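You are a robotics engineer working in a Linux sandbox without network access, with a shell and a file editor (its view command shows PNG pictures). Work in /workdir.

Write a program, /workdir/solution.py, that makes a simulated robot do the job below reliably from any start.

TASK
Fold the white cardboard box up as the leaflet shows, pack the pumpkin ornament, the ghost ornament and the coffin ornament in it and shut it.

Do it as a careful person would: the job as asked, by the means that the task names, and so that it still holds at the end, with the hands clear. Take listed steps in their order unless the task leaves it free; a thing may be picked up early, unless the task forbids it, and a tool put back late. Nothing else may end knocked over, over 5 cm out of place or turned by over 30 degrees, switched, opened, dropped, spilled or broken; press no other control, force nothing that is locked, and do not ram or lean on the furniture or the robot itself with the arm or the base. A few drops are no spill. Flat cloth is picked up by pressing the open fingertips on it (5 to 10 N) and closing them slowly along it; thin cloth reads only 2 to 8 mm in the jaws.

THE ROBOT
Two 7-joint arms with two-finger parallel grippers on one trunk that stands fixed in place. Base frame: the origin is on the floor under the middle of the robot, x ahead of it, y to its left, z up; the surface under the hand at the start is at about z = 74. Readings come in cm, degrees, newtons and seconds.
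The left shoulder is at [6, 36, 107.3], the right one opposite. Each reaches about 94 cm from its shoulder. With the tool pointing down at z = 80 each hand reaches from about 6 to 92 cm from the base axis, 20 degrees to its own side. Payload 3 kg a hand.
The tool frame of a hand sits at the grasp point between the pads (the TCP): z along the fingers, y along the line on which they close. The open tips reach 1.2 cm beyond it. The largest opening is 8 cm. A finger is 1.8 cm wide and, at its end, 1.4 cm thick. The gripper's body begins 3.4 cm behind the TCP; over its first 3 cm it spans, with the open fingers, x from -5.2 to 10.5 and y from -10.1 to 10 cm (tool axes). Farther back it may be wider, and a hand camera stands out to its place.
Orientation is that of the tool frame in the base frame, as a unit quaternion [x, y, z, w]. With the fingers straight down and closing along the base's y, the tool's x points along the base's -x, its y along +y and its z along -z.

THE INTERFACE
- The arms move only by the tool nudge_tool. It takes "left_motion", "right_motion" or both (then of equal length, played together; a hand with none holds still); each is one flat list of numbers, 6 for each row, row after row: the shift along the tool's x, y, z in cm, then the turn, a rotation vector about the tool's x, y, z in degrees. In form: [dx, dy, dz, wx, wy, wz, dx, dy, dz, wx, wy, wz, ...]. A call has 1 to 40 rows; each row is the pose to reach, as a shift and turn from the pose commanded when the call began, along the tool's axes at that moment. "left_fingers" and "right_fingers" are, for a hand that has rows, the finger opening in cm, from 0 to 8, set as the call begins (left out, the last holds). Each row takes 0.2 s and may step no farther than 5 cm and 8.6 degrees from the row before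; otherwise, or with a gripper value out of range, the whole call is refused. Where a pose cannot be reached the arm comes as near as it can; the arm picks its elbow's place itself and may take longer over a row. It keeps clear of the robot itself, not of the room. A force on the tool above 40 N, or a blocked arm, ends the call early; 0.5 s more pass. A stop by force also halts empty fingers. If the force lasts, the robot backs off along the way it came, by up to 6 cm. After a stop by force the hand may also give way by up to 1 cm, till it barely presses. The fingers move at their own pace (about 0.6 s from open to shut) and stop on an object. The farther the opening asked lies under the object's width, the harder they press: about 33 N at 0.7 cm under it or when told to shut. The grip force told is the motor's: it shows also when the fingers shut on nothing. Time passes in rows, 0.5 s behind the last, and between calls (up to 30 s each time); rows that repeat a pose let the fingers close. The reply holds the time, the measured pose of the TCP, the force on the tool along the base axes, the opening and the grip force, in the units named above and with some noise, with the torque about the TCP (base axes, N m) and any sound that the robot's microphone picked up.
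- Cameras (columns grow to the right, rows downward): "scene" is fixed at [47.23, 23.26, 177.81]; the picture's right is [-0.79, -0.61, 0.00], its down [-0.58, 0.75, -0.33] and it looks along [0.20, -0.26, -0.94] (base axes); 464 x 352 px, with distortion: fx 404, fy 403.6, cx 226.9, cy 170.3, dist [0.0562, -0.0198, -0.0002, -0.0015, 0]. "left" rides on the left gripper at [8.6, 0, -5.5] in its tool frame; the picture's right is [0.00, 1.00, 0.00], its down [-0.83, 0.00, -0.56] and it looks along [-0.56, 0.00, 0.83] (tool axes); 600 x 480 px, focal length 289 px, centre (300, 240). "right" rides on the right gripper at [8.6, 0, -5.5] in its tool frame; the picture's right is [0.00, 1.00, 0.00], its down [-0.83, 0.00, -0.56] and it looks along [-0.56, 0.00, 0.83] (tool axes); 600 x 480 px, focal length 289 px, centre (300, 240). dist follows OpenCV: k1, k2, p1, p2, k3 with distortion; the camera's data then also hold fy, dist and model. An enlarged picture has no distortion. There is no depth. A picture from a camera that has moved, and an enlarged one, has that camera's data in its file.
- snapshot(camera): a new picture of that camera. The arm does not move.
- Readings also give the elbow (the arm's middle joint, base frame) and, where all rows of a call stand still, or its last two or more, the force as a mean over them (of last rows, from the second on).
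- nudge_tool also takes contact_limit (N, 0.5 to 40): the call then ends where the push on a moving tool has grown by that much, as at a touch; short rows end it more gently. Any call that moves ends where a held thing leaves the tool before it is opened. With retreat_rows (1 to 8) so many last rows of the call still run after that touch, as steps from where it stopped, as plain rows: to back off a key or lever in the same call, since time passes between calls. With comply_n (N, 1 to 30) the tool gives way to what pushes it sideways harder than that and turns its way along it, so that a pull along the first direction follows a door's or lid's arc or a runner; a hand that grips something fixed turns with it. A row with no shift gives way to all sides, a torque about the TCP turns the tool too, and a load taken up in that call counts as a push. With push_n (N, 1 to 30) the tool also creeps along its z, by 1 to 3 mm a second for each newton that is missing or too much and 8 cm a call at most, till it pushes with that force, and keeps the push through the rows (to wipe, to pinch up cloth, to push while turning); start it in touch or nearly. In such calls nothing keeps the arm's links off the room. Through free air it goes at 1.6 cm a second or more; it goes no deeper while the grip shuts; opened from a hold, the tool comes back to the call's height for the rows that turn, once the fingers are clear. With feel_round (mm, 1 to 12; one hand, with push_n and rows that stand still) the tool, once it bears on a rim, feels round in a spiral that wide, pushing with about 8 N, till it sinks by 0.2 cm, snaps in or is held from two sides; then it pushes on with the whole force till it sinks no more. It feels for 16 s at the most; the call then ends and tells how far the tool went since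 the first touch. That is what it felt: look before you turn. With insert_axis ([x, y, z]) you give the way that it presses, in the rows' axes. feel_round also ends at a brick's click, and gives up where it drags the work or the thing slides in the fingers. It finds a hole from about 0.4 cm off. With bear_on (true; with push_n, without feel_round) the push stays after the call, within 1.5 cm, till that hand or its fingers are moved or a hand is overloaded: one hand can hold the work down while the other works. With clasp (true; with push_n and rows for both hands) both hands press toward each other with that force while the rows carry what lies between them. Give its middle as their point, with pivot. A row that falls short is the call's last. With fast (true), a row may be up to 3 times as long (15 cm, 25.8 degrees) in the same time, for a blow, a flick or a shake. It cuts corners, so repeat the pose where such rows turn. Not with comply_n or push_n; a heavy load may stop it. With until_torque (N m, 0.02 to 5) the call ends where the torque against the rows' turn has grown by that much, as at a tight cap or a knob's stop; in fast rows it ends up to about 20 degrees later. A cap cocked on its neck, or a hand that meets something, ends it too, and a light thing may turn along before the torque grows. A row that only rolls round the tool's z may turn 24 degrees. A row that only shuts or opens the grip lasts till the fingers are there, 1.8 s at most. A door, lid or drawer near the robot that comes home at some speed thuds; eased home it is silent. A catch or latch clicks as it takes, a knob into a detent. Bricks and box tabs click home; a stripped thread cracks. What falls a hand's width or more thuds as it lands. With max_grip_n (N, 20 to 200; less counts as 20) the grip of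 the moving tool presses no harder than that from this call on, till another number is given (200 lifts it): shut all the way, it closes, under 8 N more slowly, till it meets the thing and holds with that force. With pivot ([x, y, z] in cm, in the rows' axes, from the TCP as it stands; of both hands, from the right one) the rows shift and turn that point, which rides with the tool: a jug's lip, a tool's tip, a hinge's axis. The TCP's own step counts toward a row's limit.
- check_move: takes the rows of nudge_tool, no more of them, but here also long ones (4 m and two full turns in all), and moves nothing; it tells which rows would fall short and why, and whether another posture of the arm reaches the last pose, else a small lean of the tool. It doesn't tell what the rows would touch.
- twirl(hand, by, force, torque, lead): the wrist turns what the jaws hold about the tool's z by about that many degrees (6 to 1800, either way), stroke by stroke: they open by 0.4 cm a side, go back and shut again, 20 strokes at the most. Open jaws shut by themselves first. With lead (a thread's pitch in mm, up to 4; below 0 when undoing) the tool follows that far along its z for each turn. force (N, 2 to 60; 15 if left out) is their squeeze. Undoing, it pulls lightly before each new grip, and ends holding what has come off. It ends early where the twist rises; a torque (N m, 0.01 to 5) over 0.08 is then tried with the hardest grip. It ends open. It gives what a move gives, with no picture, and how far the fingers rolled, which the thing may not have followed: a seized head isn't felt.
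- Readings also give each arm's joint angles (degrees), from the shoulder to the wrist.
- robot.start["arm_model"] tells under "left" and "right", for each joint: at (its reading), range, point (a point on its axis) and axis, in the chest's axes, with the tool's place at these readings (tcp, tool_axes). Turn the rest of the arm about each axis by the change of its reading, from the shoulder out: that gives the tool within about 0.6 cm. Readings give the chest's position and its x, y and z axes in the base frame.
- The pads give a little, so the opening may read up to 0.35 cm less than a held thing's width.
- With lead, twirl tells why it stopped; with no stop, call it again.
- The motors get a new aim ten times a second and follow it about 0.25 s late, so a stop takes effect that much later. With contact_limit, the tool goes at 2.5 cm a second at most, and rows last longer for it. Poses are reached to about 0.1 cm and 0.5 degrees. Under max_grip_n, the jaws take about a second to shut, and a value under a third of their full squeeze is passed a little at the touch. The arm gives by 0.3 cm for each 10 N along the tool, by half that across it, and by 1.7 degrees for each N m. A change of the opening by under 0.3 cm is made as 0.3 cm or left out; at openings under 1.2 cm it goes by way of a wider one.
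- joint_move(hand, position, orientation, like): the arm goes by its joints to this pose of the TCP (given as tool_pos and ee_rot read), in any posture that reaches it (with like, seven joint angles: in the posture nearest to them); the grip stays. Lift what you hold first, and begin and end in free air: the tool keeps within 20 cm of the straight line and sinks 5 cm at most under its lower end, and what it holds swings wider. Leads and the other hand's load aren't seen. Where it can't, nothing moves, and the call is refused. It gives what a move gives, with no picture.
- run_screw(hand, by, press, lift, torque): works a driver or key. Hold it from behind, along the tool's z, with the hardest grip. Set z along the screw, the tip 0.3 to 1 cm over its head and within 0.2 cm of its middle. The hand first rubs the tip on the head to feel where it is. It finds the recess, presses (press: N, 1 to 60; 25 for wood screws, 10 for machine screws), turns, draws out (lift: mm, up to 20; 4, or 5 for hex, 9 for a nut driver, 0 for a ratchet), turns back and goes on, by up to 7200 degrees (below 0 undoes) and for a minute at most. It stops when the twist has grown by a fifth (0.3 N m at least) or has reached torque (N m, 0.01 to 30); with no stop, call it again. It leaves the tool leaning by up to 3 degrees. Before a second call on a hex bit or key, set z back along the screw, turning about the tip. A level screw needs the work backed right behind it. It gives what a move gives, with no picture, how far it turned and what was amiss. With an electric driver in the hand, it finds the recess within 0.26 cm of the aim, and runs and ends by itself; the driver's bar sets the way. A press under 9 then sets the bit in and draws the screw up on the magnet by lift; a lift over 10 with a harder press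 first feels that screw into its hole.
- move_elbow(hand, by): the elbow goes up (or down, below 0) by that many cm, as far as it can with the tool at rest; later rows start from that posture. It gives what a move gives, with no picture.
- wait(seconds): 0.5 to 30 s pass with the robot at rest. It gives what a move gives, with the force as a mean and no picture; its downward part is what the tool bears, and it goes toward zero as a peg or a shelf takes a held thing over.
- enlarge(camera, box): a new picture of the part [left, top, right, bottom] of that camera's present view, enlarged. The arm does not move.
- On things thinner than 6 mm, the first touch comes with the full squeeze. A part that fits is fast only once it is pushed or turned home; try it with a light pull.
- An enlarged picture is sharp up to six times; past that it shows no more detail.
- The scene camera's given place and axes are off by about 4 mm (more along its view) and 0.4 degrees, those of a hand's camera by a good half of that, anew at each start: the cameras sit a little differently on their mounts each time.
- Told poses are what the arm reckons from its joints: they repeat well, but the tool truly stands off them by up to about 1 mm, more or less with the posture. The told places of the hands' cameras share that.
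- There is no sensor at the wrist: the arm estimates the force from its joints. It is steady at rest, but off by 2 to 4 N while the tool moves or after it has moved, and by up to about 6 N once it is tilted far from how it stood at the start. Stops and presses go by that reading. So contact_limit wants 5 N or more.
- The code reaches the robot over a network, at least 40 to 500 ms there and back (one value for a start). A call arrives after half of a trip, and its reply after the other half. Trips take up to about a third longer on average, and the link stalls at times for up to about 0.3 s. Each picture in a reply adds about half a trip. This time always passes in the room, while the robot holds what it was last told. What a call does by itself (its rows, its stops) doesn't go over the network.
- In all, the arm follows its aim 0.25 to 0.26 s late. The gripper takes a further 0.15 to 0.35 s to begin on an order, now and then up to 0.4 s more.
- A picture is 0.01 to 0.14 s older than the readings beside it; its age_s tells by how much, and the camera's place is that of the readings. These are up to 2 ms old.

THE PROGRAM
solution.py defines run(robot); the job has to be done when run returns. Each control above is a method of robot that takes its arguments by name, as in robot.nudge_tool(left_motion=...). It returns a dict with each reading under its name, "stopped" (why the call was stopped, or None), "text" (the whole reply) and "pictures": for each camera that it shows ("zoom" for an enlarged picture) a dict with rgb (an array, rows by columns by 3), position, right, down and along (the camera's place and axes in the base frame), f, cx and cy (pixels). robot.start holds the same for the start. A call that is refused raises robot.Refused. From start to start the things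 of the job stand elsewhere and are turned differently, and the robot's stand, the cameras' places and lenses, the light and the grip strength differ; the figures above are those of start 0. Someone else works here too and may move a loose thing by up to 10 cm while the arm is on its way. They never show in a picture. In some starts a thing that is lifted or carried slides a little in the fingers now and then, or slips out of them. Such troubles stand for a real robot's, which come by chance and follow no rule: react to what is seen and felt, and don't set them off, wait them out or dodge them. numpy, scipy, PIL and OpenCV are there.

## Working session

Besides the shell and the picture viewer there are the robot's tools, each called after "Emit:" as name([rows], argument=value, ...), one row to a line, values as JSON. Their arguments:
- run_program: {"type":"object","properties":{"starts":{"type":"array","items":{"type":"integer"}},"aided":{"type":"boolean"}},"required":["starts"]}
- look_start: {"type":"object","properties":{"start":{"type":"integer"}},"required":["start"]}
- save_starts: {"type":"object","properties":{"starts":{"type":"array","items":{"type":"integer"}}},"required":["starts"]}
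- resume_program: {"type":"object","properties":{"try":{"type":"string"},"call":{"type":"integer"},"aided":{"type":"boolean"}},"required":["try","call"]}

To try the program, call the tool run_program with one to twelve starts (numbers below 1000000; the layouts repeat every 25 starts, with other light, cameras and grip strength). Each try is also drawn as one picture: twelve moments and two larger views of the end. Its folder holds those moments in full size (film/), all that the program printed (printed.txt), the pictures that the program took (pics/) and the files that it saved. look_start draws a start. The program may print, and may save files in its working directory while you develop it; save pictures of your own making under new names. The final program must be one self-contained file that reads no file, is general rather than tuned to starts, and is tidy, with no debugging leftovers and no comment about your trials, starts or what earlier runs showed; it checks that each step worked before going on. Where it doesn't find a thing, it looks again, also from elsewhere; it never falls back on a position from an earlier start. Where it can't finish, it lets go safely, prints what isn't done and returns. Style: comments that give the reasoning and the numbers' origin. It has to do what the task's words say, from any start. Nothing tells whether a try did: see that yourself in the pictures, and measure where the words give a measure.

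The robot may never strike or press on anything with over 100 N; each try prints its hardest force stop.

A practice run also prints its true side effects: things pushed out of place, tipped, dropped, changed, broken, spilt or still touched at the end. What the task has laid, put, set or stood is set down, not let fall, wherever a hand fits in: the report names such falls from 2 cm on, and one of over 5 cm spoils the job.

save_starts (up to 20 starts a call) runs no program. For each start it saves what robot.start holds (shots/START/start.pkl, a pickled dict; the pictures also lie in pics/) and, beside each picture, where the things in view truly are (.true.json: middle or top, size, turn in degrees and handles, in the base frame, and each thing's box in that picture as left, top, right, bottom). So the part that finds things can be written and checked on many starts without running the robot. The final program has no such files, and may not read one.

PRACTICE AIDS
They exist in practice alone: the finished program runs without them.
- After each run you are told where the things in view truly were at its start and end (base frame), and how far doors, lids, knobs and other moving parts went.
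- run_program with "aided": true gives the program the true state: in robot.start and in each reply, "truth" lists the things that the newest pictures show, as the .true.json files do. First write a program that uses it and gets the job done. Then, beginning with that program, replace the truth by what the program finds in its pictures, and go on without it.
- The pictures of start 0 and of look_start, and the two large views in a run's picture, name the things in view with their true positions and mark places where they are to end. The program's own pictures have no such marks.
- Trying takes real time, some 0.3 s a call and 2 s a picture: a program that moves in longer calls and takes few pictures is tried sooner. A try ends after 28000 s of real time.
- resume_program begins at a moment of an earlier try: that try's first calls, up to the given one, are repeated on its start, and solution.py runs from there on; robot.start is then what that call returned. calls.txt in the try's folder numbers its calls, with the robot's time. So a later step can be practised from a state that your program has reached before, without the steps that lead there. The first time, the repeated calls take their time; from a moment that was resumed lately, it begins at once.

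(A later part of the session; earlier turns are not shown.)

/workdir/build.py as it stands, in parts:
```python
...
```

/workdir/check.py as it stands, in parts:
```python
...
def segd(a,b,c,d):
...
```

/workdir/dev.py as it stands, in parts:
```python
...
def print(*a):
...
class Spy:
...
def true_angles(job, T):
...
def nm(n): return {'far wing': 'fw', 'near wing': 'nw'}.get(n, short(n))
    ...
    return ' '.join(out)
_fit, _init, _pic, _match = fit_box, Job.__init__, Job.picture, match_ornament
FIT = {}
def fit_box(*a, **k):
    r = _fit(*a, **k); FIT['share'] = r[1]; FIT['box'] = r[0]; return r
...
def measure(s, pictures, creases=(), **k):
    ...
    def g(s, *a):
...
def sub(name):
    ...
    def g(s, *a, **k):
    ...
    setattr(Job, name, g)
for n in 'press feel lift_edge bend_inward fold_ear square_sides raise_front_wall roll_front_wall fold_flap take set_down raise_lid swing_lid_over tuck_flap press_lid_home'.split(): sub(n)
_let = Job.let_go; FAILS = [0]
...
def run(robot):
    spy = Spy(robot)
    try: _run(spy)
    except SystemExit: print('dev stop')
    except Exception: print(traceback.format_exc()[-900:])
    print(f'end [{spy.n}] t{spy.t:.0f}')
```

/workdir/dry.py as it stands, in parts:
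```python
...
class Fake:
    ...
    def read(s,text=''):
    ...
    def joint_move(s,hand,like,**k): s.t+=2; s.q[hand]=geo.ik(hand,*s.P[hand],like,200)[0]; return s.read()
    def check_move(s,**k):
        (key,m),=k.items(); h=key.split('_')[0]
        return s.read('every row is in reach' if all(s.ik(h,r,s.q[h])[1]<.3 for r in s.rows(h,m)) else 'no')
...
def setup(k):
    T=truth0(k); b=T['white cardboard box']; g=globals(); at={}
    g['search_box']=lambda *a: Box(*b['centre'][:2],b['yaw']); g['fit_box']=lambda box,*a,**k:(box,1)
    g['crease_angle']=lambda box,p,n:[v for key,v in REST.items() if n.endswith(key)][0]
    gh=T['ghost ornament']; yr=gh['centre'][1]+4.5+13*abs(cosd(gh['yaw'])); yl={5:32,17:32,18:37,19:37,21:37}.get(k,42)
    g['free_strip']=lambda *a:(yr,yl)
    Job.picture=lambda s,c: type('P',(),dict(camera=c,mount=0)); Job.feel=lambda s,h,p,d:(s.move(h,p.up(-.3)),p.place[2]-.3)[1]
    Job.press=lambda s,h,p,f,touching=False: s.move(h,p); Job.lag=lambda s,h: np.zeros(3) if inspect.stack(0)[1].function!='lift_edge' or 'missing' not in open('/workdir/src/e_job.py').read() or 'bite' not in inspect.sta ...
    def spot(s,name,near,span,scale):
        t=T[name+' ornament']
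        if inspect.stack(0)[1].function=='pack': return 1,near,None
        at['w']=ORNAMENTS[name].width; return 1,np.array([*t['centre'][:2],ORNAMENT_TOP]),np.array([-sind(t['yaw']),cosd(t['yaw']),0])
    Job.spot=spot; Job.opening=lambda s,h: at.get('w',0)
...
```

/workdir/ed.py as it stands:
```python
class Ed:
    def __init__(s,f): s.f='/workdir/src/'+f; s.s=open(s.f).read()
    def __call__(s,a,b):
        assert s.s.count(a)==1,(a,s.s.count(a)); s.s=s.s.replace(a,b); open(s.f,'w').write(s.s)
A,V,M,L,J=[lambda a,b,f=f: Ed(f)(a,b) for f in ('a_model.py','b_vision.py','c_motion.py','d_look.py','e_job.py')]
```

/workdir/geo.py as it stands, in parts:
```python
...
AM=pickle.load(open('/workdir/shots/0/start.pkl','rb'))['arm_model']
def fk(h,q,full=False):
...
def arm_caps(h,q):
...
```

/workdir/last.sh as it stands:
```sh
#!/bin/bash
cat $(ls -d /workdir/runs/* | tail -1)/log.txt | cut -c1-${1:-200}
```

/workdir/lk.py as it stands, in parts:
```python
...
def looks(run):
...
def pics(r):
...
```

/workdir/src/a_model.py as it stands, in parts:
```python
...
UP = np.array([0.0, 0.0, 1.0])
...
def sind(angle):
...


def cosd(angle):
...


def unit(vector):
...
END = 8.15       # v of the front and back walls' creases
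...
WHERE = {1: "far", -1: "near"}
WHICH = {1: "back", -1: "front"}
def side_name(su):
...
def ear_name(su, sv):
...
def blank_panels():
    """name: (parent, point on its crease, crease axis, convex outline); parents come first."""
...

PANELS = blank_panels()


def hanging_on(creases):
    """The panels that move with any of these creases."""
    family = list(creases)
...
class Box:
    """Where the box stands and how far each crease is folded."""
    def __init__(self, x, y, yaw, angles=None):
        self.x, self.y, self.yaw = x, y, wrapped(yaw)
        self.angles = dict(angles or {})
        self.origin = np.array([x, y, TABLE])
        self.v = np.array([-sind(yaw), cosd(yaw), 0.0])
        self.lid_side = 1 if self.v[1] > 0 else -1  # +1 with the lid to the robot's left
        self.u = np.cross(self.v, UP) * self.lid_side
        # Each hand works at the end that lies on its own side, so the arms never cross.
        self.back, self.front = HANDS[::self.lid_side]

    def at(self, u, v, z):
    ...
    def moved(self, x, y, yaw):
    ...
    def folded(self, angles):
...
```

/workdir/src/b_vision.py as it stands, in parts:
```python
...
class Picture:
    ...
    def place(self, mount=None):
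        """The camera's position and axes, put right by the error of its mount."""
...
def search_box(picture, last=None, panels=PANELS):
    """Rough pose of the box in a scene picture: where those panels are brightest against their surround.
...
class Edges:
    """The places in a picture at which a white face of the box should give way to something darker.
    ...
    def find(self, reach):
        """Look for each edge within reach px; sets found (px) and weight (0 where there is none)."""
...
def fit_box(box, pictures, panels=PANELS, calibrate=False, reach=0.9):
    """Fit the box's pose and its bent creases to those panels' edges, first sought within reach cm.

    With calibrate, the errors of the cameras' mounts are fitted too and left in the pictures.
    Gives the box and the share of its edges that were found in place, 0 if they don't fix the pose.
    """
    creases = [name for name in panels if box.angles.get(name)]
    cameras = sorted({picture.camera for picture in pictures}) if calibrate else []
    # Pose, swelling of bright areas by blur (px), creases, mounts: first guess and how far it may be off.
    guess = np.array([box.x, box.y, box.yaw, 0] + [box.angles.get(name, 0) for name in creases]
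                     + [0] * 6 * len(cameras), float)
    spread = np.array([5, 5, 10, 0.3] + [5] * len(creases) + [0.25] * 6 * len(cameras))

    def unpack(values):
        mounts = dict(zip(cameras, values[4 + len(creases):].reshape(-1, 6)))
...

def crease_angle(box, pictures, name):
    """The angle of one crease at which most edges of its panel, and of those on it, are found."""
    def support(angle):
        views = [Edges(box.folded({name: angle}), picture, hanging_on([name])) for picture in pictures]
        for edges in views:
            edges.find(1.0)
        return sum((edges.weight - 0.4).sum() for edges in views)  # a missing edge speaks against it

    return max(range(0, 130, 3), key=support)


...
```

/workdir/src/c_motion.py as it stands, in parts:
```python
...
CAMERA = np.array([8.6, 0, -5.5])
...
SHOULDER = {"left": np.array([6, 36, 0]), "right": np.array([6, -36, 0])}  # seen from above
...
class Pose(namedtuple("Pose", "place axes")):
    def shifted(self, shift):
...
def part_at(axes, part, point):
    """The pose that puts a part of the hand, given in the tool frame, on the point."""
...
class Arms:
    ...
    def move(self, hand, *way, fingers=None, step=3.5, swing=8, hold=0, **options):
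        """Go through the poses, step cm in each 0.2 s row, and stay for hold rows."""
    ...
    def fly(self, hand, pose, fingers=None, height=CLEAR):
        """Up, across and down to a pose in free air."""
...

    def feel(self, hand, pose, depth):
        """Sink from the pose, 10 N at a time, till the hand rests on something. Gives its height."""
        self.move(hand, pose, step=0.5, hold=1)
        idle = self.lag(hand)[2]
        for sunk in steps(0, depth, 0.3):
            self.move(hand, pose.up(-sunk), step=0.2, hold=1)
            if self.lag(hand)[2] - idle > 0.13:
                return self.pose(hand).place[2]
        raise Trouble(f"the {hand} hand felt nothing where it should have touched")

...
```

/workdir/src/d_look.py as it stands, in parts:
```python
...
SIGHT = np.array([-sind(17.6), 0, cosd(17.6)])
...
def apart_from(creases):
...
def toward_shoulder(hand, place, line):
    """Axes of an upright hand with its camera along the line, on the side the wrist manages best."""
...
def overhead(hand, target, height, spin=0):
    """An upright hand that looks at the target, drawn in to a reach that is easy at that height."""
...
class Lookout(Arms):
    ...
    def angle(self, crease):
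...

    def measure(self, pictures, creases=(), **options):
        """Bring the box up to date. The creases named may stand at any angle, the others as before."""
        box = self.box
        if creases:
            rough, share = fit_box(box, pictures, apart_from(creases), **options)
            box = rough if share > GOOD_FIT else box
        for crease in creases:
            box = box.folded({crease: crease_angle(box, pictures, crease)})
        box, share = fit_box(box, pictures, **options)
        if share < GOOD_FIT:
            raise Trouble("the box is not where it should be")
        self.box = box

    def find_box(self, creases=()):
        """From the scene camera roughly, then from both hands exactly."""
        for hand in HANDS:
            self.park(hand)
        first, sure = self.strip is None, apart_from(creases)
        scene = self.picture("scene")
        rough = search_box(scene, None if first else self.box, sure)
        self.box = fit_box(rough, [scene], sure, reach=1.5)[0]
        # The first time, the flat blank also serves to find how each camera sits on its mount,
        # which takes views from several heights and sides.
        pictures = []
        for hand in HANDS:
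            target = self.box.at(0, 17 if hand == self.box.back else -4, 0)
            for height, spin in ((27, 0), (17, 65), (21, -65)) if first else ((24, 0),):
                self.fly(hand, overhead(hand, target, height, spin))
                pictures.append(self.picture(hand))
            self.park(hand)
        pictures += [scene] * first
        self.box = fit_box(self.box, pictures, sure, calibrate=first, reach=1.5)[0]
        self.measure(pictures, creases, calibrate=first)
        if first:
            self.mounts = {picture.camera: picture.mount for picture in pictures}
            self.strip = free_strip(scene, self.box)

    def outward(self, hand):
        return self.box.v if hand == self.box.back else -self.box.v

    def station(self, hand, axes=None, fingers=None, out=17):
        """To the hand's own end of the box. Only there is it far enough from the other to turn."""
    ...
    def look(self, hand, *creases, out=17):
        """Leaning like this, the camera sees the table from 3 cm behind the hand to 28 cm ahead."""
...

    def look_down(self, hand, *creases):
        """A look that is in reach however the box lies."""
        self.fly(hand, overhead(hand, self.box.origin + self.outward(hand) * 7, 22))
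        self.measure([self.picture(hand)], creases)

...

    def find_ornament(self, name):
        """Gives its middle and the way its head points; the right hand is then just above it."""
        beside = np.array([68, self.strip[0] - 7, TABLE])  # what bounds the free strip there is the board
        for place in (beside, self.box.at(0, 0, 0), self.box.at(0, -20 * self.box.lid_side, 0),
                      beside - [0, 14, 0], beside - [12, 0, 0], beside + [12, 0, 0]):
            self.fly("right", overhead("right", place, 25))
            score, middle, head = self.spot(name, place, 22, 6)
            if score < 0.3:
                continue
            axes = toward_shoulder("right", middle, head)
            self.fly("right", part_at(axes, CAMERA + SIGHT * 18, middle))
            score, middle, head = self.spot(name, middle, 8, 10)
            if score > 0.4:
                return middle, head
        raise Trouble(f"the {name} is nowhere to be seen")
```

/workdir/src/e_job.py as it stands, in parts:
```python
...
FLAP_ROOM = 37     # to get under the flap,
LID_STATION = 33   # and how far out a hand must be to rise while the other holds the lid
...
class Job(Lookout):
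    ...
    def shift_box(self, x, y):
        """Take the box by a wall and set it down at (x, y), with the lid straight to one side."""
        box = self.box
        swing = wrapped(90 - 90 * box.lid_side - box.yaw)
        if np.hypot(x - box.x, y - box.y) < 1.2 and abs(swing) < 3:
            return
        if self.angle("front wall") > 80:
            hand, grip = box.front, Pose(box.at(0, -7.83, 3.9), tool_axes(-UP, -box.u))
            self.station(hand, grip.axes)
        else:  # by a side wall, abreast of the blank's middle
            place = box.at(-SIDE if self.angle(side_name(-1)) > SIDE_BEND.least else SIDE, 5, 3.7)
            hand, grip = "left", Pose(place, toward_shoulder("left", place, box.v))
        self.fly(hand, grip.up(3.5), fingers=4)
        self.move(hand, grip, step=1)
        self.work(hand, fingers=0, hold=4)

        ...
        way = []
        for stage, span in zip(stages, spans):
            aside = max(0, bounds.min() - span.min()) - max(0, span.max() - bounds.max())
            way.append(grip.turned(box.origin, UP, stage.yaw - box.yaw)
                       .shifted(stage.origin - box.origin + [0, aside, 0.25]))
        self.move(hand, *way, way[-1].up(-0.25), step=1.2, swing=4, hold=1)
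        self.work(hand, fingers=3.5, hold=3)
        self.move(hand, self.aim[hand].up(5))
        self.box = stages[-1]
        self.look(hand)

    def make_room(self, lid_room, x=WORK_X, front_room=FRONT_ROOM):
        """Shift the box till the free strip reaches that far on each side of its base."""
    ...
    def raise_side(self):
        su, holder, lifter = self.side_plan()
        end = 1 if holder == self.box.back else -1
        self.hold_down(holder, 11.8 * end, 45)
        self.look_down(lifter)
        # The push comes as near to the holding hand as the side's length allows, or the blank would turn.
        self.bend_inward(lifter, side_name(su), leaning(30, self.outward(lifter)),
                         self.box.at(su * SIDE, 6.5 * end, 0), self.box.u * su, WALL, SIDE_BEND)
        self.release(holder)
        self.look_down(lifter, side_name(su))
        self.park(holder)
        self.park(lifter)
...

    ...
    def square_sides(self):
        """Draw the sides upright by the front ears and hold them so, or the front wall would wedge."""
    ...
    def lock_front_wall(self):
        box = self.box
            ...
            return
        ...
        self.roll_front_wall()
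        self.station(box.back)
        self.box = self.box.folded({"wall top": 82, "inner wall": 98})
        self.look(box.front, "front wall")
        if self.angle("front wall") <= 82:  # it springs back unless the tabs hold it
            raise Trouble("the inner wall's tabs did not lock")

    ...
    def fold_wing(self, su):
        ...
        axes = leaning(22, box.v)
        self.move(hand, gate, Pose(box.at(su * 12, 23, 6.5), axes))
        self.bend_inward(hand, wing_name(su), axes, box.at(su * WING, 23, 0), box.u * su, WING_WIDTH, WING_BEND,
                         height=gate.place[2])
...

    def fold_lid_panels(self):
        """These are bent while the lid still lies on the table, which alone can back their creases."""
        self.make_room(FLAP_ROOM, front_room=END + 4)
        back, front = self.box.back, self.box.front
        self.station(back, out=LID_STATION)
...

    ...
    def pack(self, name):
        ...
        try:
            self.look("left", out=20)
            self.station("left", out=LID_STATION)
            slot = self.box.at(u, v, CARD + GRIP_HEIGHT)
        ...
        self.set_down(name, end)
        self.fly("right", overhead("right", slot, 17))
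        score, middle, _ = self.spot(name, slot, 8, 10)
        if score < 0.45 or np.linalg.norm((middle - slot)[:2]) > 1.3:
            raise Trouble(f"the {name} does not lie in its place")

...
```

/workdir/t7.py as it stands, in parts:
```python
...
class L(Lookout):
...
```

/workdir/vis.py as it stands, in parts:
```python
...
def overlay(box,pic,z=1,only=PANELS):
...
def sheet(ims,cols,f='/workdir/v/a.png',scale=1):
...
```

Emit:
resume_program(try="050_start13", call=423)

```text
start 13: the program ran to its end; ended at 945 s after 9 calls; force stops 0; side effects: order box lid is still touched; order box left dust is still touched; picture: runs/051_start13/film.png
truly, at the start (base frame, cm): white cardboard box middle [71.7, 7.2, 74.1], turned 1.0 degrees; pumpkin ornament middle [60.6, -19.1, 75.8], turned -83.0 degrees; white cardboard box inside top [71.7, 7.4, 74.3], turned 1.0 degrees; ghost ornament middle [69.2, -18.1, 75.8], turned -83.0 degrees; coffin ornament middle [77.9, -17.0, 75.8], turned -83.0 degrees; white cardboard box left back ear middle [61.5, 17.7, 74.1], turned to 0.0 degrees (shut 90.0, open 0.0); ornament board middle [69.2, -18.1, 74.4], turned -83.0 degrees; white cardboard box left lid wing middle [62.4, 28.2, 74.1], turned to 0.0 degrees (shut 90.0, open 0.0); white cardboard box left side middle [61.6, 7.1, 74.1], turned to -0.0 degrees (shut 90.0, open 0.0); white cardboard box back wall middle [71.6, 17.9, 74.1], turned to -0.0 degrees (shut 90.0, open 0.0); white cardboard box lid middle [71.5, 28.0, 74.1], turned to 0.0 degrees (shut 90.0, open 0.0); white cardboard box left front ear middle [61.7, -3.6, 74.1], turned to -0.0 degrees (shut 90.0, open 0.0); pumpkin lid middle [78.6, -36.5, 77.7], turned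 -90.0 degrees; white cardboard box inner wall middle [71.8, -8.9, 74.1], turned to 0.0 degrees (shut 90.0, open 0.0); white cardboard box wall top middle [71.8, -6.2, 74.1], turned to -0.0 degrees (shut 90.0, open 0.0); white cardboard box front wall middle [71.8, -3.4, 74.1], turned to -0.0 degrees (shut 90.0, open 0.0)
truly, at the end (base frame, cm): white cardboard box middle [63.5, 5.1, 74.2], turned 1.0 degrees; pumpkin ornament middle [60.6, -19.1, 75.8], turned -83.0 degrees; white cardboard box inside top [63.5, 5.3, 74.3], turned 1.0 degrees; ghost ornament middle [69.2, -18.1, 75.8], turned -83.0 degrees; coffin ornament middle [77.9, -17.0, 75.8], turned -83.0 degrees; white cardboard box left lid wing middle [54.1, 26.0, 74.1], turned to 0.0 degrees (shut 90.0, open 0.0); white cardboard box lid middle [63.2, 25.8, 74.1], turned to 0.0 degrees (shut 90.0, open 0.0); white cardboard box back wall middle [63.3, 15.7, 74.1], turned to -0.0 degrees (shut 90.0, open 0.0); white cardboard box right lid wing middle [70.2, 26.3, 76.0], turned to 93.5 degrees (shut 90.0, open 0.0); white cardboard box left back ear middle [58.4, 12.8, 76.7], turned to 90.4 degrees (shut 90.0, open 0.0); white cardboard box right back ear middle [68.3, 13.0, 76.7], turned to 90.1 degrees (shut 90.0, open 0.0); white cardboard box lid flap middle [63.0, 34.4, 75.9], turned to 62.5 degrees (shut 90.0, open 0.0); white cardboard box left side middle [55.8, 5.0, 76.6], turned to 88.8 degrees (shut 90.0, open 0.0); white cardboard box right side middle [71.2, 5.2, 76.6], turned to 88.8 degrees (shut 90.0, open 0.0); white cardboard box inner wall middle [63.6, -2.4, 76.7], turned to 98.0 degrees (shut 90.0, open 0.0); white cardboard box wall top middle [63.6, -2.7, 79.1], turned to 81.1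 degrees (shut 90.0, open 0.0)
truly, parts that move: white cardboard box left back ear turns from 90 (shut) to 0 (open) degrees: 0 at the start, -11.1 to 157.5 on the way, 90.4 at the end; white cardboard box left lid wing turns from 90 (shut) to 0 (open) degrees: 0 at the start, 0 to 0.2 on the way, 0 at the end; white cardboard box left side turns from 90 (shut) to 0 (open) degrees: -0 at the start, -0 to 141.4 on the way, 88.8 at the end; white cardboard box back wall turns from 90 (shut) to 0 (open) degrees: -0 at the start, -0.2 to -0 on the way, -0 at the end; white cardboard box lid turns from 90 (shut) to 0 (open) degrees: 0 at the start, 0 to 0.1 on the way, 0 at the end; white cardboard box left front ear turns from 90 (shut) to 0 (open) degrees: -0 at the start, -10.9 to 157.3 on the way, 89.6 at the end; white cardboard box inner wall turns from 90 (shut) to 0 (open) degrees: 0 at the start, 0 to 109.6 on the way, 98 at the end; white cardboard box wall top turns from 90 (shut) to 0 (open) degrees: -0 at the start, -0 to 97.8 on the way, 81.1 at the end
start l q[47.8, 26.7, -39.5, 135.3, 68.9, 41.3, 42.4] p[53.35, 27.54, 80.48] e[23.2, 24.81, 132.7] F[-0.4, 1.7, -1.1] r q[42.1, 68.4, 2.1, 63.3, 53.9, 32.2, 88.4] p[63.19, 22.51, 75.73] e[29.92, -14.11, 111.31] F[-3.0, 0.2, 28.3]
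left-6 t: 932.2 l q[71.4, 45.3, -64.5, 134.1, 84.5, 60.9, 37.7] p[53.36, 27.52, 80.43] e[20.99, 14.7, 127.0] F[0.5, 1.0, -0.3] r q[42.1, 68.4, 2.1, 63.3, 53.9, 32.2, 88.4] p[63.19, 22.51, 75.73] e[29.92, -14.11, 111.31] F[-2.7, 0.2, 28.2]
right-6 t: 934.5 l q[71.3, 45.2, -64.5, 134.1, 84.4, 60.9, 37.7] p[53.39, 27.58, 80.47] e[20.99, 14.78, 127.12] F[0.2, 1.3, -0.6] r q[73.2, 85.7, -59.6, 62.2, 113.9, 61.3, 85.1] p[63.21, 22.53, 75.73] e[21.99, -7.6, 105.51] F[1.1, 1.8, 29.7]
left-6 t: 935.9 l q[78.8, 60.6, -73.4, 134.0, 93.4, 75.4, 37.5] p[53.4, 27.54, 80.49] e[19.3, 9.4, 120.81] F[0.6, 1.3, -0.7] r q[73.2, 85.7, -59.6, 62.2, 113.9, 61.3, 85.2] p[63.21, 22.53, 75.73] e[21.99, -7.6, 105.51] F[1.1, 1.4, 29.8]
right-6 t: 937.2 l q[78.7, 60.5, -73.3, 134.0, 93.3, 75.4, 37.5] p[53.4, 27.57, 80.47] e[19.41, 9.4, 120.81] F[0.5, 1.2, -1.0] r q[78.2, 97.5, -77.6, 63.8, 131.6, 70.5, 90.1] p[63.2, 22.54, 75.74] e[20.18, -7.2, 101.4] F[3.6, 1.9, 30.2]
down2 l q[77.1, 62.3, -70.7, 133.2, 95.9, 75.0, 36.4] p[53.45, 27.66, 78.48] e[20.1, 9.22, 119.59] F[0.3, 0.4, 1.3] r q[78.3, 97.5, -77.6, 63.9, 131.6, 70.4, 90.1] p[63.2, 22.54, 75.74] e[20.18, -7.2, 101.4] F[3.6, 2.7, 32.3]
down4 l q[-12.4, 28.1, 19.9, 136.6, 42.6, 18.9, 55.5] p[53.43, 27.66, 76.58] e[27.79, 37.9, 131.5] F[0.7, 1.5, -0.1] r q[78.3, 97.4, -77.5, 63.9, 131.7, 70.4, 90.2] p[63.2, 22.53, 75.73] e[20.18, -7.2, 101.4] F[1.9, 5.7, 35.4]
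down5.2 l q[-23.3, 31.8, 29.1, 137.6, 29.3, 14.6, 64.5] p[53.39, 27.59, 75.7] e[28.51, 41.28, 130.4] F[-5.9, 2.3, 12.2] r q[78.3, 97.5, -77.5, 63.9, 131.6, 70.3, 90.2] p[63.2, 22.53, 75.74] e[20.18, -7.2, 101.4] F[4.0, 2.1, 30.1]
```

```bash
cd /workdir && cat > clr.py <<'E'
import geo,check,numpy as np,json,sys,glob
np.set_printoptions(precision=1,suppress=True)
def parts(h,q):
    C=geo.arm_caps(h,q); p,R=geo.fk(h,q)
    C['body']=(p+R@[0,-7.5,-6.7],p+R@[0,7.5,-6.7],2.8); C['l7']=(p+R@[0,0,-14],p+R@[0,0,-17],4.4); C['cam']=(p+R@[9,0,-6.6],p+R@[5,0,-8],1.6)
    return C
def dist(ql,qr,skip=('body','cam')):
    A,B=parts('left',ql),parts('right',qr)
    return sorted((round(check.segd(a[0],a[1],b[0],b[1])-a[2]-b[2],1),m+'|'+n) for m,a in A.items() for n,b in B.items() if not(m in skip and n in skip))
if __name__=='__main__':
    for d in sorted(glob.glob(f'runs/{sys.argv[1]}*')):
        best={}
        for l in open(d+'/q.jsonl'):
            n,w,ql,qr,fl,fr,pl,pr=json.loads(l)
            if np.linalg.norm(np.subtract(pl,pr))>45: continue
            k='>'.join(w[:2]); best[k]=min(best.get(k,(99,)),(*dist(ql,qr)[0],n))
        print(d[5:],[(k,*v) for k,v in best.items() if v[0]<float(sys.argv[2])])
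E
python3 - <<'E'
from clr import *
r=[42.1, 68.4, 2.1, 63.3, 53.9, 32.2, 88.4]
print(dist([47.8, 26.7, -39.5, 135.3, 68.9, 41.3, 42.4],r)[:4])
print(dist([-23.3, 31.8, 29.1, 137.6, 29.3, 14.6, 64.5],r)[:4])
for h,q in(('left',[47.8, 26.7, -39.5, 135.3, 68.9, 41.3, 42.4]),('right',r)):
    for k,v in parts(h,q).items(): print(h,k,v)
print(geo.AM['left']['range'])
E
```

```text
[(np.float64(2.9), 'cam|wrist'), (np.float64(4.3), 'cam|plate'), (np.float64(4.7), 'wrist|wrist'), (np.float64(4.8), 'wrist|plate')]
[(np.float64(5.0), 'wrist|wrist'), (np.float64(5.3), 'plate|wrist'), (np.float64(5.4), 'wrist|plate'), (np.float64(5.7), 'plate|plate')]
left fore (array([ 30.5,  22.4, 135.8]), array([ 36.2,  24.7, 124.4]), 6)
left plate (array([ 44.8,  22.2, 118.7]), array([ 52.9,  24.8, 103.9]), 3.2)
left wrist (array([ 46.7,  29.8, 101.8]), array([ 51.6,  25.8, 103.5]), 5)
left l6 (array([53.3, 34.2, 96.8]), array([ 53.3,  36.8, 103.3]), 4.8)
left upper (array([  6. ,  36. , 107.3]), array([ 23.2,  24.8, 132.7]), 6.5)
left body (array([60.9, 30.2, 86.7]), array([45.9, 29.9, 86.6]), 2.8)
left l7 (array([53.3, 32.8, 93.4]), array([53.3, 33.9, 96.2]), 4.4)
left cam (array([53.5, 21.7, 89.9]), array([53.5, 25.9, 89.7]), 1.6)
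right fore (array([ 34. , -10.5, 117.4]), array([ 40.9,  -3.6, 108.8]), 6)
right plate (array([ 45.4,   5.8, 107.3]), array([54.5, 15.3, 96.4]), 3.2)
right wrist (array([54.4,  8.9, 91.3]), array([54.5, 14. , 95.3]), 5)
right l6 (array([63.2, 11.5, 89.5]), array([63.2,  7.2, 95. ]), 4.8)
right upper (array([  6. , -36. , 107.3]), array([ 29.9, -14. , 111.3]), 6.5)
right body (array([55.7, 18.2, 80.8]), array([70.7, 18.5, 81. ]), 2.8)
right l7 (array([63.2, 13.8, 86.6]), array([63.2, 12. , 89. ]), 4.4)
right cam (array([63. , 25.5, 86.4]), array([63.1, 21.5, 85. ]), 1.6)
[[-164.0, 164.0], [-99.0, 99.0], [-164.0, 164.0], [6.0, 174.0], [-164.0, 164.0], [-33.0, 179.0], [-209.0, 119.0]]
```

```bash
cd /workdir && cat lk.py t7.py vis.py
```

```text
from vis import *
def looks(run):
    d=glob.glob(f'/workdir/runs/{run}*')[0]; out=[]
    with open(d+'/looks.pkl','rb') as f:
        while True:
            try: r=pickle.load(f)
            except EOFError: break
            r['n']=r['pics'][-1][0]; r['dir']=d; out.append(r)
    return out
def pics(r):
    ns=[int(l.split()[0]) for l in open(r['dir']+'/calls.txt') if 'snapshot' in l]
    fs=[f for f in sorted(glob.glob(r['dir']+'/pics/*.png'),key=lambda f:int(f.split('/')[-1].split('_')[0])) if not f.split('/')[-1].startswith('000')]
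    m=dict(zip(ns[::-1],fs[::-1]))
    return [load(m[n],mount,bl) for n,cam,mount,bl in r['pics']]
from lk import *
import sys
exec(open('/workdir/src/c_motion.py').read()+open('/workdir/src/d_look.py').read())
class L(Lookout):
    def __init__(s): pass
_f=fit_box; last={}
def fit_box(*a,**k):
    r=_f(*a,**k); last['r']=r; return r
for run in sys.argv[1].split(','):
  for r in looks(run):
    if len(sys.argv)>2 and str(r['n']) not in sys.argv[2:]: continue
    l=L(); l.box=Box(*r['prior']); t0=time.time()
    try: l.measure(pics(r),r['creases'])
    except Trouble: pass
    b,s=last['r']; x,y,yaw,A=r['true']
    print(run,r['n'],r['pics'][0][1][0],f's{s:.2f}',np.array([b.x-x,b.y-y,wrapped(b.yaw-yaw)]),*[f'{n}={a:.0f}/{A.get(n,-1):.0f}' for n,a in b.angles.items() if n in r['creases'] or abs(a-A.get(n,a))>3],f'{time.time()-t0:.1f}s')
import json,pickle,glob,time,numpy as np
exec(open('/workdir/src/a_model.py').read()+open('/workdir/src/b_vision.py').read())
from PIL import Image
np.set_printoptions(precision=2,suppress=True,linewidth=160)
def load(f,mount=np.zeros(6),blockers=()):
    d=json.load(open(f[:-4]+'.json')); d['rgb']=np.array(Image.open(f).convert('RGB'))
    return Picture(f[:-4].split('_')[-1],d,mount,blockers)
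def truth0(s):
    T={}
    for f in glob.glob(f'/workdir/shots/{s}/**/*.true.json',recursive=True):
        d=json.load(open(f)); d=d['things'] if isinstance(d,dict) else d
        for t in d: T[t['name']]=t
    return T
def overlay(box,pic,z=1,only=PANELS):
    e=Edges(box,pic,only); e.find(2.5); m=e.misses(box.frames(),None)
    im=cv2.resize(np.uint8(pic.rgb),None,fx=z,fy=z,interpolation=cv2.INTER_CUBIC)
    for p,w,k in zip(e.pixels,e.weight,m): cv2.circle(im,tuple(np.int32(((p+.5)*z-.5)*16)),16,(0,0,255) if w>.15 and abs(k)<1.5 else (255,0,0),-1,shift=4)
    return im
def sheet(ims,cols,f='/workdir/v/a.png',scale=1):
    H=max(i.shape[0] for i in ims); W=max(i.shape[1] for i in ims); n=-(-len(ims)//cols); o=np.zeros((H*n,W*cols,3),np.uint8)
    for k,i in enumerate(ims): o[k//cols*H:k//cols*H+i.shape[0],k%cols*W:k%cols*W+i.shape[1]]=i
    if scale!=1: o=cv2.resize(o,None,fx=scale,fy=scale,interpolation=cv2.INTER_AREA)
    cv2.imwrite(f,o[...,::-1])
```

```bash
cd /workdir && python3 - <<'E'
from lk import *
r=[r for r in looks('050_start13') if r['n']==68][0]; P=pics(r); x,y,yaw,A=r['true']; b=Box(x,y,yaw,A)
print(P[0].place()[0],r['prior'])
def sup(box,name,angle):
    e=Edges(box.folded({name:angle}),P[0],hanging_on([name])); e.find(1.0); return (e.weight-.4).sum(),len(e.weight)
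print([(a,*np.round(sup(b,'near side',a),0)) for a in range(60,130,4)])
r2=[r for r in looks('050_start13') if r['n']==259][0]; P2=pics(r2); x,y,yaw,A2=r2['true']
sheet([overlay(b,P[0])[:340],overlay(Box(x,y,yaw,A2),P2[0])[:340]],2)
E
```

```text
[ 60.54  17.9  100.96] (np.float64(71.7440710524893), np.float64(7.218347456878848), np.float64(0.7280839997448822), {})
[(60, np.float64(-23.0), np.float64(58.0)), (64, np.float64(-23.0), np.float64(58.0)), (68, np.float64(-23.0), np.float64(58.0)), (72, np.float64(-23.0), np.float64(58.0)), (76, np.float64(-20.0), np.float64(53.0)), (80, np.float64(-2.0), np.float64(5.0)), (84, np.float64(-2.0), np.float64(5.0)), (88, np.float64(-12.0), np.float64(62.0)), (92, np.float64(7.0), np.float64(108.0)), (96, np.float64(5.0), np.float64(108.0)), (100, np.float64(3.0), np.float64(108.0)), (104, np.float64(1.0), np.float64(108.0)), (108, np.float64(3.0), np.float64(108.0)), (112, np.float64(5.0), np.float64(108.0)), (116, np.float64(5.0), np.float64(108.0)), (120, np.float64(-0.0), np.float64(108.0)), (124, np.float64(-2.0), np.float64(108.0)), (128, np.float64(3.0), np.float64(108.0))]
```

View /workdir/v/a.png

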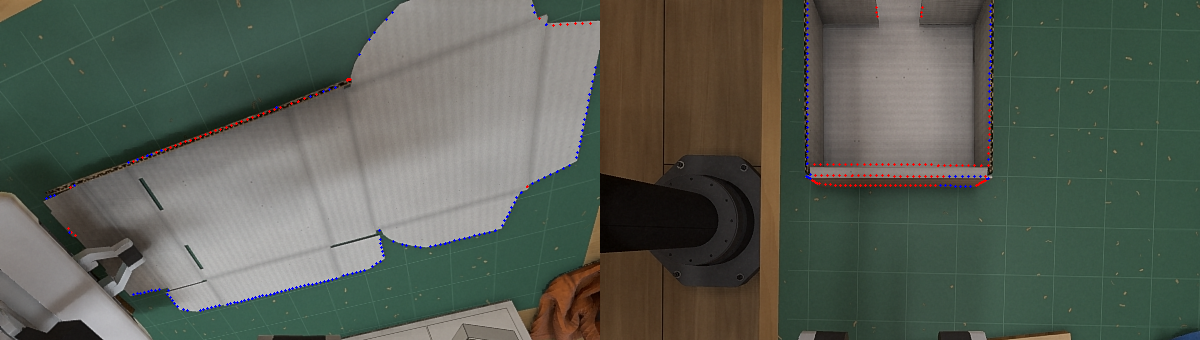

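```bash
cd /workdir && python3 - <<'E'
from ed import *
A('''PANELS = blank_panels()
''','''PANELS = blank_panels()
# Once the inner wall's tabs are in their slots, they hold all these creases at fixed angles.
TRAY = {"front wall": 89.5, "wall top": 81, "inner wall": 98,
        **{side_name(su): 89 for su in WHERE}, **{ear_name(su, sv): 90 for su in WHERE for sv in WHICH}}
''')
A('''        self.angles = dict(angles or {})
''','''        self.angles = dict(angles or {})
        self.locked = self.angles.get("front wall", 0) > 82  # unlocked, it springs much further back
        if self.locked:
            self.angles.update(TRAY)
''')
V('''creases = [name for name in panels if box.angles.get(name)]''','''creases = [name for name in panels if box.angles.get(name) and not (box.locked and name in TRAY)]''')
V('''    return max(range(0, 130, 3), key=support)''','''    return max(range(0, 100, 3), key=support)  # no crease stays bent further than that''')
L('''    def look_down(self, hand, *creases):
        """A look that is in reach however the box lies."""
        self.fly(hand, overhead(hand, self.box.origin + self.outward(hand) * 7, 22))
''','''    def look_down(self, hand, *creases, u=0):
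        """A look that is in reach however the box lies."""
        self.fly(hand, overhead(hand, self.box.at(u, 0, 0) + self.outward(hand) * 7, 22))
''')
L('''    def find_ornament(self, name):''','''    def inspect(self, name, place, line):
        """Look nearly straight down from close by, so that no wall hides it. None if it isn't there."""
        pose = part_at(toward_shoulder("right", place, line), CAMERA + SIGHT * 18, place)
        out = (pose.place - SHOULDER["right"]) * [1, 1, 0]
        self.fly("right", pose.shifted(-unit(out) * max(0, np.linalg.norm(out) - 79)))
        score, middle, head = self.spot(name, place, 8, 10)
        return (middle, head) if score > 0.5 else None

    def find_ornament(self, name):''')
L('''            if score < 0.3:
                continue
            axes = toward_shoulder("right", middle, head)
            self.fly("right", part_at(axes, CAMERA + SIGHT * 18, middle))
            score, middle, head = self.spot(name, middle, 8, 10)
            if score > 0.4:
                return middle, head
''','''            found = score > 0.33 and self.inspect(name, middle, head)
            if found:
                return found
''')
J('''        if self.angle("front wall") > 80:
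            hand, grip''','''        if box.locked:
            hand, grip''')
J('''        self.box = stages[-1]
        self.look(hand)''','''        self.box = stages[-1]
        self.look(hand, out=9)''')
J('''        self.look_down(lifter, side_name(su))
''','''        self.look_down(lifter, side_name(su), u=7 * su - 7)  # so that the wall is not seen edge-on
''')
J('''        box = self.box
        if self.angle("front wall") > 82:
            return
        self.square_sides()''','''        box = self.box
        if box.locked:
            return
        self.square_sides()''')
J('''        self.station(box.back)
        self.box = self.box.folded({"wall top": 82, "inner wall": 98})
        self.look(box.front, "front wall")
        if self.angle("front wall") <= 82:  # it springs back unless the tabs hold it
''','''        self.station(box.back, out=LID_STATION)
        self.box = self.box.folded(TRAY)
        self.look(box.front, "front wall", out=11)
        if not self.box.locked:
''')
J('''        self.move(hand, gate, Pose(box.at(su * 12, 23, 6.5), axes))
''','''        self.move(hand, gate)
        self.raise_elbow(hand)
        self.move(hand, Pose(box.at(su * 12, 23, 6.5), axes))
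''')
M('''    def feel(self, hand, pose, depth):''','''    def raise_elbow(self, hand):
        """An elbow that has drifted inward would bring the wrist down on the other arm."""
        self.reading = self.robot.move_elbow(hand=hand, by=10)

    def feel(self, hand, pose, depth):''')
J('''        self.make_room(FLAP_ROOM, front_room=END + 4)
''','''        # A lid to the left is brought as near the robot's middle as can be, where the arms have most room.
        self.make_room(FLAP_ROOM if self.box.lid_side < 0 else np.inf, front_room=END + 5)
''')
J('''        self.fly("right", overhead("right", slot, 17))
        score, middle, _ = self.spot(name, slot, 8, 10)
        if score < 0.45 or np.linalg.norm((middle - slot)[:2]) > 1.3:
''','''        found = self.inspect(name, slot + UP, axes[:, 0])
        if not found or np.linalg.norm((found[0] - slot)[:2]) > 1.3:
''')
J('''            self.look("left", out=20)
''','''            self.look("left", out=14)
''')
s=open('dry.py').read()
s=s.replace("    def check_move(s","    def move_elbow(s,**k): return s.read()\n    def check_move(s").replace("inspect.stack(0)[1].function=='pack'","inspect.stack(0)[2].function=='pack'")
open('dry.py','w').write(s)
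E
(python3 dry.py 13 20 > /tmp/d13.txt &  python3 dry.py 0 22 > /tmp/d15.txt; wait); grep -hv "cam|\|table\|side 0.2\|fold_ear<\|roll_front\||cam" /tmp/d13.txt /tmp/d15.txt | cut -c1-150; python3 t7.py 050_start0,050_start13,050_start15 | awk '$4<"s0.8" || /=/' | cut -c5-120
```

```text
start0 69 l s0.92 [-0.02  0.09 -0.12] near side=83/83 0.5s
start0 126 l s0.87 [0.02 0.06 0.03] far side=82/82 0.5s
start0 166 r s0.99 [ 0.09  0.25 -0.04] far back ear=90/90 near back ear=90/90 0.6s
start0 199 l s0.90 [-0.09 -0.02 -0.08] far front ear=89/88 near front ear=91/90 0.7s
start0 260 l s0.00 [-0.31  0.21 -0.18] far side=85/89 front wall=12/90 0.8s
start0 273 l s0.74 [-0.09  0.01  0.01] 0.1s
start0 347 r s0.93 [ 0.07  0.14 -0.47] flap=62/63 far wing=95/94 near wing=96/96 0.7s
start0 380 l s0.77 [ 0.02 -0.    0.05] 0.2s
start0 415 l s0.77 [-0.02 -0.05  0.01] 0.2s
start0 450 l s0.75 [-0.04 -0.07  0.07] 0.2s
start0 486 l s0.55 [-1.57  0.01 -0.14] far wing=103/94 near wing=106/96 0.3s
start0 556 l s0.54 [-1.56  0.   -0.24] far wing=103/94 near wing=107/96 0.3s
start13 68 l s0.76 [0.02 0.03 0.28] near side=93/83 0.5s
start13 124 l s0.96 [ 0.01  0.06 -0.22] far side=82/83 0.4s
start13 165 l s0.96 [ 0.09 -0.09 -0.26] far back ear=91/90 near back ear=91/91 0.6s
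start13 197 r s0.89 [-0.   -0.19 -0.16] far front ear=91/90 near front ear=91/90 0.7s
start13 259 r s0.00 [0.04 0.03 0.44] near front ear=95/90 front wall=0/90 0.7s
start13 272 r s0.79 [ 0.02 -0.11  0.13] 0.1s
start13 354 l s0.93 [ 0.14 -0.04 -0.09] flap=61/63 far wing=94/94 near wing=0/0 1.3s
start13 402 l s0.86 [ 0.16 -0.04  0.16] flap=59/63 far wing=94/94 near wing=1/0 1.3s
start15 67 l s0.91 [-0.03 -0.08 -0.44] near side=84/84 0.4s
start15 122 l s0.87 [-0.02 -0.06 -0.29] far side=82/83 0.5s
start15 162 r s0.97 [ 0.04  0.01 -0.3 ] far back ear=89/89 near back ear=91/91 0.6s
start15 195 l s0.85 [ 0.01 -0.11 -0.39] far front ear=90/89 near front ear=92/91 0.7s
start15 216 l s0.77 [-0.06 -0.11  0.05] 0.2s
start15 256 l s0.00 [-0.12  0.19  0.15] front wall=0/90 0.7s
start15 269 l s0.66 [-0.06 -0.11  0.3 ] 0.1s
start15 343 r s0.91 [-0.03 -0.06 -0.12] flap=59/60 far wing=94/94 near wing=95/95 0.7s
start15 356 l s0.73 [-0.07 -0.15  0.02] 0.2s
start15 376 l s0.70 [-0.08 -0.17 -0.11] 0.2s
start15 437 l s0.74 [-0.08 -0.15 -0.05] 0.2sTraceback (most recent call last):
  File "/workdir/dry.py", line 84, in <module>
    setup(k); f=Fake(k); run(f); print('start',k,'calls',f.n,'t',round(f.t),'strip',np.array(JOB.strip),'end',JOB.box.origin)
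                         ~~~^^^
  File "<string>", line 1413, in run
  File "<string>", line 1404, in <lambda>
  File "<string>", line 1252, in pack
  File "<string>", line 850, in find_ornament
  File "<string>", line 837, in inspect
  File "<string>", line 741, in toward_shoulder
ValueError: matmul: Input operand 0 does not have enough dimensions (has 0, gufunc core with signature (n?,k),(k,m?)->(n?,m?) requires 1)
Traceback (most recent call last):
  File "/workdir/dry.py", line 84, in <module>
    setup(k); f=Fake(k); run(f); print('start',k,'calls',f.n,'t',round(f.t),'strip',np.array(JOB.strip),'end',JOB.box.origin)
                         ~~~^^^
  File "<string>", line 1413, in run
  File "<string>", line 1404, in <lambda>
  File "<string>", line 1252, in pack
  File "<string>", line 850, in find_ornament
  File "<string>", line 837, in inspect
  File "<string>", line 741, in toward_shoulder
ValueError: matmul: Input operand 0 does not have enough dimensions (has 0, gufunc core with signature (n?,k),(k,m?)->(n?,m?) requires 1)
```

```bash
cd /workdir && sed -i "s/inspect.stack(0)\[2\].function=='pack'/inspect.stack(0)[1].function=='inspect' and inspect.stack(0)[2].function=='pack'/" dry.py && python3 - <<'E'
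from lk import *
R=looks('050_start0'); r=[r for r in R if r['n']==486][0]; P=pics(r); x,y,yaw,A=r['true']; T=Box(x,y,yaw,A)
m=R[0]['pics'][-1][2]
ns=[int(l.split()[0]) for l in open(r['dir']+'/calls.txt') if 'snapshot' in l]; n=[k for k in ns if k<r['pics'][0][0]][-1]
S=pics(dict(dir=r['dir'],pics=[(n,'scene',m,())]))[0]
last=Box(*[r for r in R if r['n']==450][0]['prior'])
rough=search_box(S,last); print(x,y,yaw,'rough',rough.x,rough.y,rough.yaw)
b,s=fit_box(rough,[S],reach=1.5); print(b.x,b.y,b.yaw,s)
b2,s=fit_box(b,P,reach=1.5); print(b2.x,b2.y,b2.yaw,s)
b2,s=fit_box(T,P,reach=1.5); print(b2.x,b2.y,b2.yaw,s)
sheet([overlay(T,S,2)[150:490,200:800],overlay(T,P[0])[:340]],2)
E
(python3 dry.py 13 20 > /tmp/d13.txt &  python3 dry.py 0 22 > /tmp/d15.txt; wait); grep -hv "cam|\|table\|side 0.2\|fold_ear<\|roll_front\||cam" /tmp/d13.txt /tmp/d15.txt | cut -c1-150
```

```text
59.2 17.5 -180.0 rough 58.0 17.5 -179.92836061423438
57.65574671465144 17.501298822994805 -179.75089276461006 0.6666666666666666
57.63279552129424 17.509742448433823 179.8615612167759 0.549266247379455
59.28109229627135 17.516956869219605 -179.884751796566 0.9018036072144289
The box is folded, packed and shut.
start 13 calls 392 t 833 strip [-12.  42.] end [63.5  1.1 74. ]
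   arms 4.2 @lift_edge<bend_inward<fold_wing
   arms 3.9 @bend_inward<fold_wing<fold_lid_panels
Trying to raise the sides: no side is in reach
The box is folded, packed and shut.
start 20 calls 396 t 814 strip [-16.2  42. ] end [63.5 -3.  74. ]
   arms 4.7 @lift_edge<bend_inward<fold_wing
   arms 3.8 @bend_inward<fold_wing<fold_lid_panels
The box is folded, packed and shut.
start 0 calls 403 t 858 strip [-15.7  42. ] end [59.5 17.3 74. ]
   right body|wrist 3.8 @lift_edge<fold_flap<fold_lid_panels
   right body|plate 4.5 @lift_edge<fold_flap<fold_lid_panels
The box is folded, packed and shut.
start 22 calls 392 t 833 strip [-11.8  42. ] end [63.5  1.3 74. ]
   arms 4.7 @lift_edge<bend_inward<fold_wing
   arms 4.2 @bend_inward<fold_wing<fold_lid_panels
```

View /workdir/v/a.png

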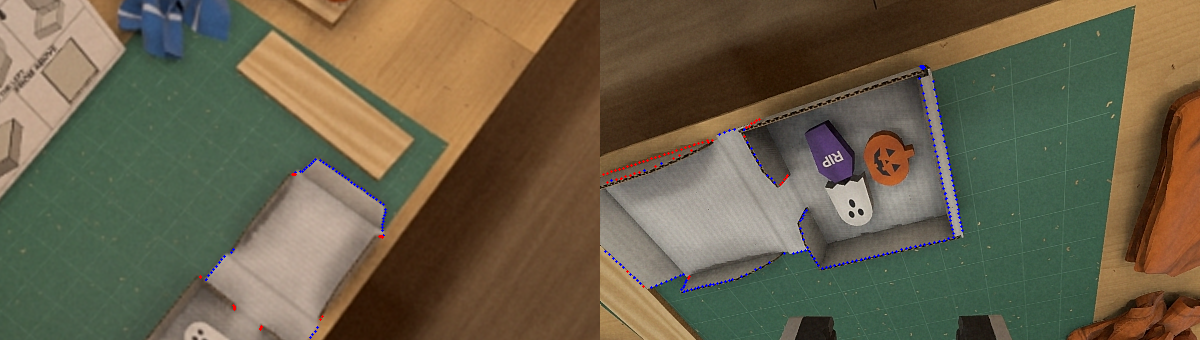

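```bash
cd /workdir && python3 - <<'E'
from ed import *
V('''def crease_angle(box, pictures, name):''','''def locate(box, pictures, panels=PANELS):
    """The fit from that pose or, unless it is clearly right, the best from eight poses round it."""
    best, share = fit_box(box, pictures, panels)
    for angle in range(0, 360, 45):
        if share > 0.8:
            break
        other = fit_box(box.moved(box.x + 1.5 * cosd(angle), box.y + 1.5 * sind(angle), box.yaw), pictures, panels)
        if other[1] > share + 0.05:
            best, share = other
    return best, share


def crease_angle(box, pictures, name):''')
L('''    def measure(self, pictures, creases=(), **options):''','''    def measure(self, pictures, creases=()):''')
L('''rough, share = fit_box(box, pictures, apart_from(creases), **options)''','''rough, share = locate(box, pictures, apart_from(creases))''')
L('''        box, share = fit_box(box, pictures, **options)''','''        box, share = locate(box, pictures)''')
L('''        pictures += [scene] * first
        self.box = fit_box(self.box, pictures, sure, calibrate=first, reach=1.5)[0]
        self.measure(pictures, creases, calibrate=first)
        if first:
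''','''        if first:
            pictures.append(scene)
            for reach in (1.5, 0.9):
                self.box = fit_box(self.box, pictures, calibrate=True, reach=reach)[0]
        self.measure(pictures, creases)
        if first:
''')
s=open('dev.py').read()
s=s.replace("_fit, _init, _pic, _match = fit_box,","_fit, _init, _pic, _match = locate,").replace("def fit_box(*a, **k):","def locate(*a, **k):")
s=s.replace("""    print(f'end [{spy.n}] t{spy.t:.0f}')""","""    T = spy.T; o = ''
    if 'box' in T:
        A = true_angles(JOB, T); b = Box(*T['box']['centre'][:2], T['box']['yaw'])
        o = f' box({b.x:.0f},{b.y:.0f},{b.yaw:.0f}) ' + ' '.join(f'{nm(n)}={A.get(n, -1):.0f}' for n in ('front wall', 'back wall', 'lid', 'flap', 'far wing', 'near wing'))
    print(f'end [{spy.n}] t{spy.t:.0f}' + o)""")
open('dev.py','w').write(s)
s=open('t7.py').read().replace("_f=fit_box","_f=locate").replace("def fit_box(","def locate("); open('t7.py','w').write(s)
s=open('dry.py').read().replace("g['fit_box']=","g['fit_box']=g['locate']="); open('dry.py','w').write(s)
E
cat > rep.py <<'E'
"""rep.py RUN: anomalies only"""
import sys,glob,re,numpy as np
for d in sorted(glob.glob(f'/workdir/runs/{sys.argv[1]}*'),key=lambda d:int(d.split('start')[1])):
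    out=[]; prev=''
    for l in open(d+'/log.txt'):
        l=l.strip(); keep=True
        if l.startswith('=='): keep=False
        elif ' look ' in l:
            s=float(re.search(r' s(\d\.\d+)',l)[1]); e=re.search(r'e\[(.*?)\]',l); e=np.abs(np.array(e[1].split(),float)) if e else np.zeros(3)
            keep=s<.72 or e[:2].max()>.27 or e[2]>1 or any(abs(int(a)-int(b))>6 for a,b in re.findall(r'=(-?\d+)/(-?\d+)',l))
        elif re.search(r'\] (ghost|coffin|pumpkin) s',l):
            m=re.search(r's(-?\d\.\d+) \[(.*?)\] (-?\d+)(?: \[(.*?)\] (\S+) (\S+))?',l)
            keep=float(m[1])<.6 or (m[4] and (np.linalg.norm(np.array(m[2].split(),float)-np.array(m[4].split(','),float)[:2])>.6 or abs((float(m[3])-float(m[5])+90)%180-90)>9 or float(m[6])>3))
        elif 'heard: click, click' in l: keep=False
        elif re.match(r'\[\d+\] \w+ ',l) and 'STOP' not in l and 'heard' not in l and 'reach' not in l:
            o=re.search(r'off\[(.*?)\]',l); keep=bool(o) and np.abs(np.array(o[1].split(),float)).max()>.7
            A=dict(re.findall(r'(\w+)=(-?\d+)',l)); A={k:int(v) for k,v in A.items()}; w=l.split()[1]
            lim={'bend_inward':[('FS',79),('NS',79),('fw',90),('nw',90)],'lift_edge':[('FS',13),('NS',13),('fw',13),('nw',13),('flap',13),('WT',7)],'fold_flap':[('flap',57)],'raise_front_wall':[('FW',47)],'raise_lid':[('BW',19)],'roll_front_wall':[('FW',88)]}.get(w,[])
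            keep=keep or any(A.get(k,999)<v for k,v in lim) or (w in sys.argv[2:])
        elif l.startswith('The box is'): keep=False; out.append('DONE')
        if keep: out.append(re.sub(r'\s+',' ',l).replace(' (the readings are from after the stop)','').replace('; the commanded pose is now the measured one','')[:170])
    print('##',d.split('start')[1],'|',' '.join(out[-2:]) if out[-2:-1]==['DONE'] else out[-1]); 
    for l in out[:-2 if out[-2:-1]==['DONE'] else -1]: print('  ',l)
E
python3 rep.py 050_start13 | head -8; python3 t7.py 050_start0 486 556; python3 build.py HELP=0 VERBOSE=0 MAXFAIL=2; python3 dry.py 3 | head -2
```

```text
## 13 | end [424] t933
   [68] look l s0.76 (71.9,7.2,0) e[0.04 0.04 0.3 ] NS=122/83
   ^ truth used
   [259] look r s0.00 (64.0,9.8,1) e[-0. -0.18 0.47] FW=89/90
   ^ truth used
   [272] look r s0.00 (63.6,5.8,0) e[0.05 0.51 0.12] FW=82/90
   ^ truth used
   [328] STOP stopped in row 3 (right hand): the arm was blocked (hand on something outside)
050_start0 486 l s0.90 [0.08 0.02 0.11] 0.6s
050_start0 556 l s0.89 [0.1  0.01 0.05] 0.6s
The box is folded, packed and shut.
start 3 calls 403 t 861 strip [-12.9  42. ] end [59.  20.1 74. ]
```

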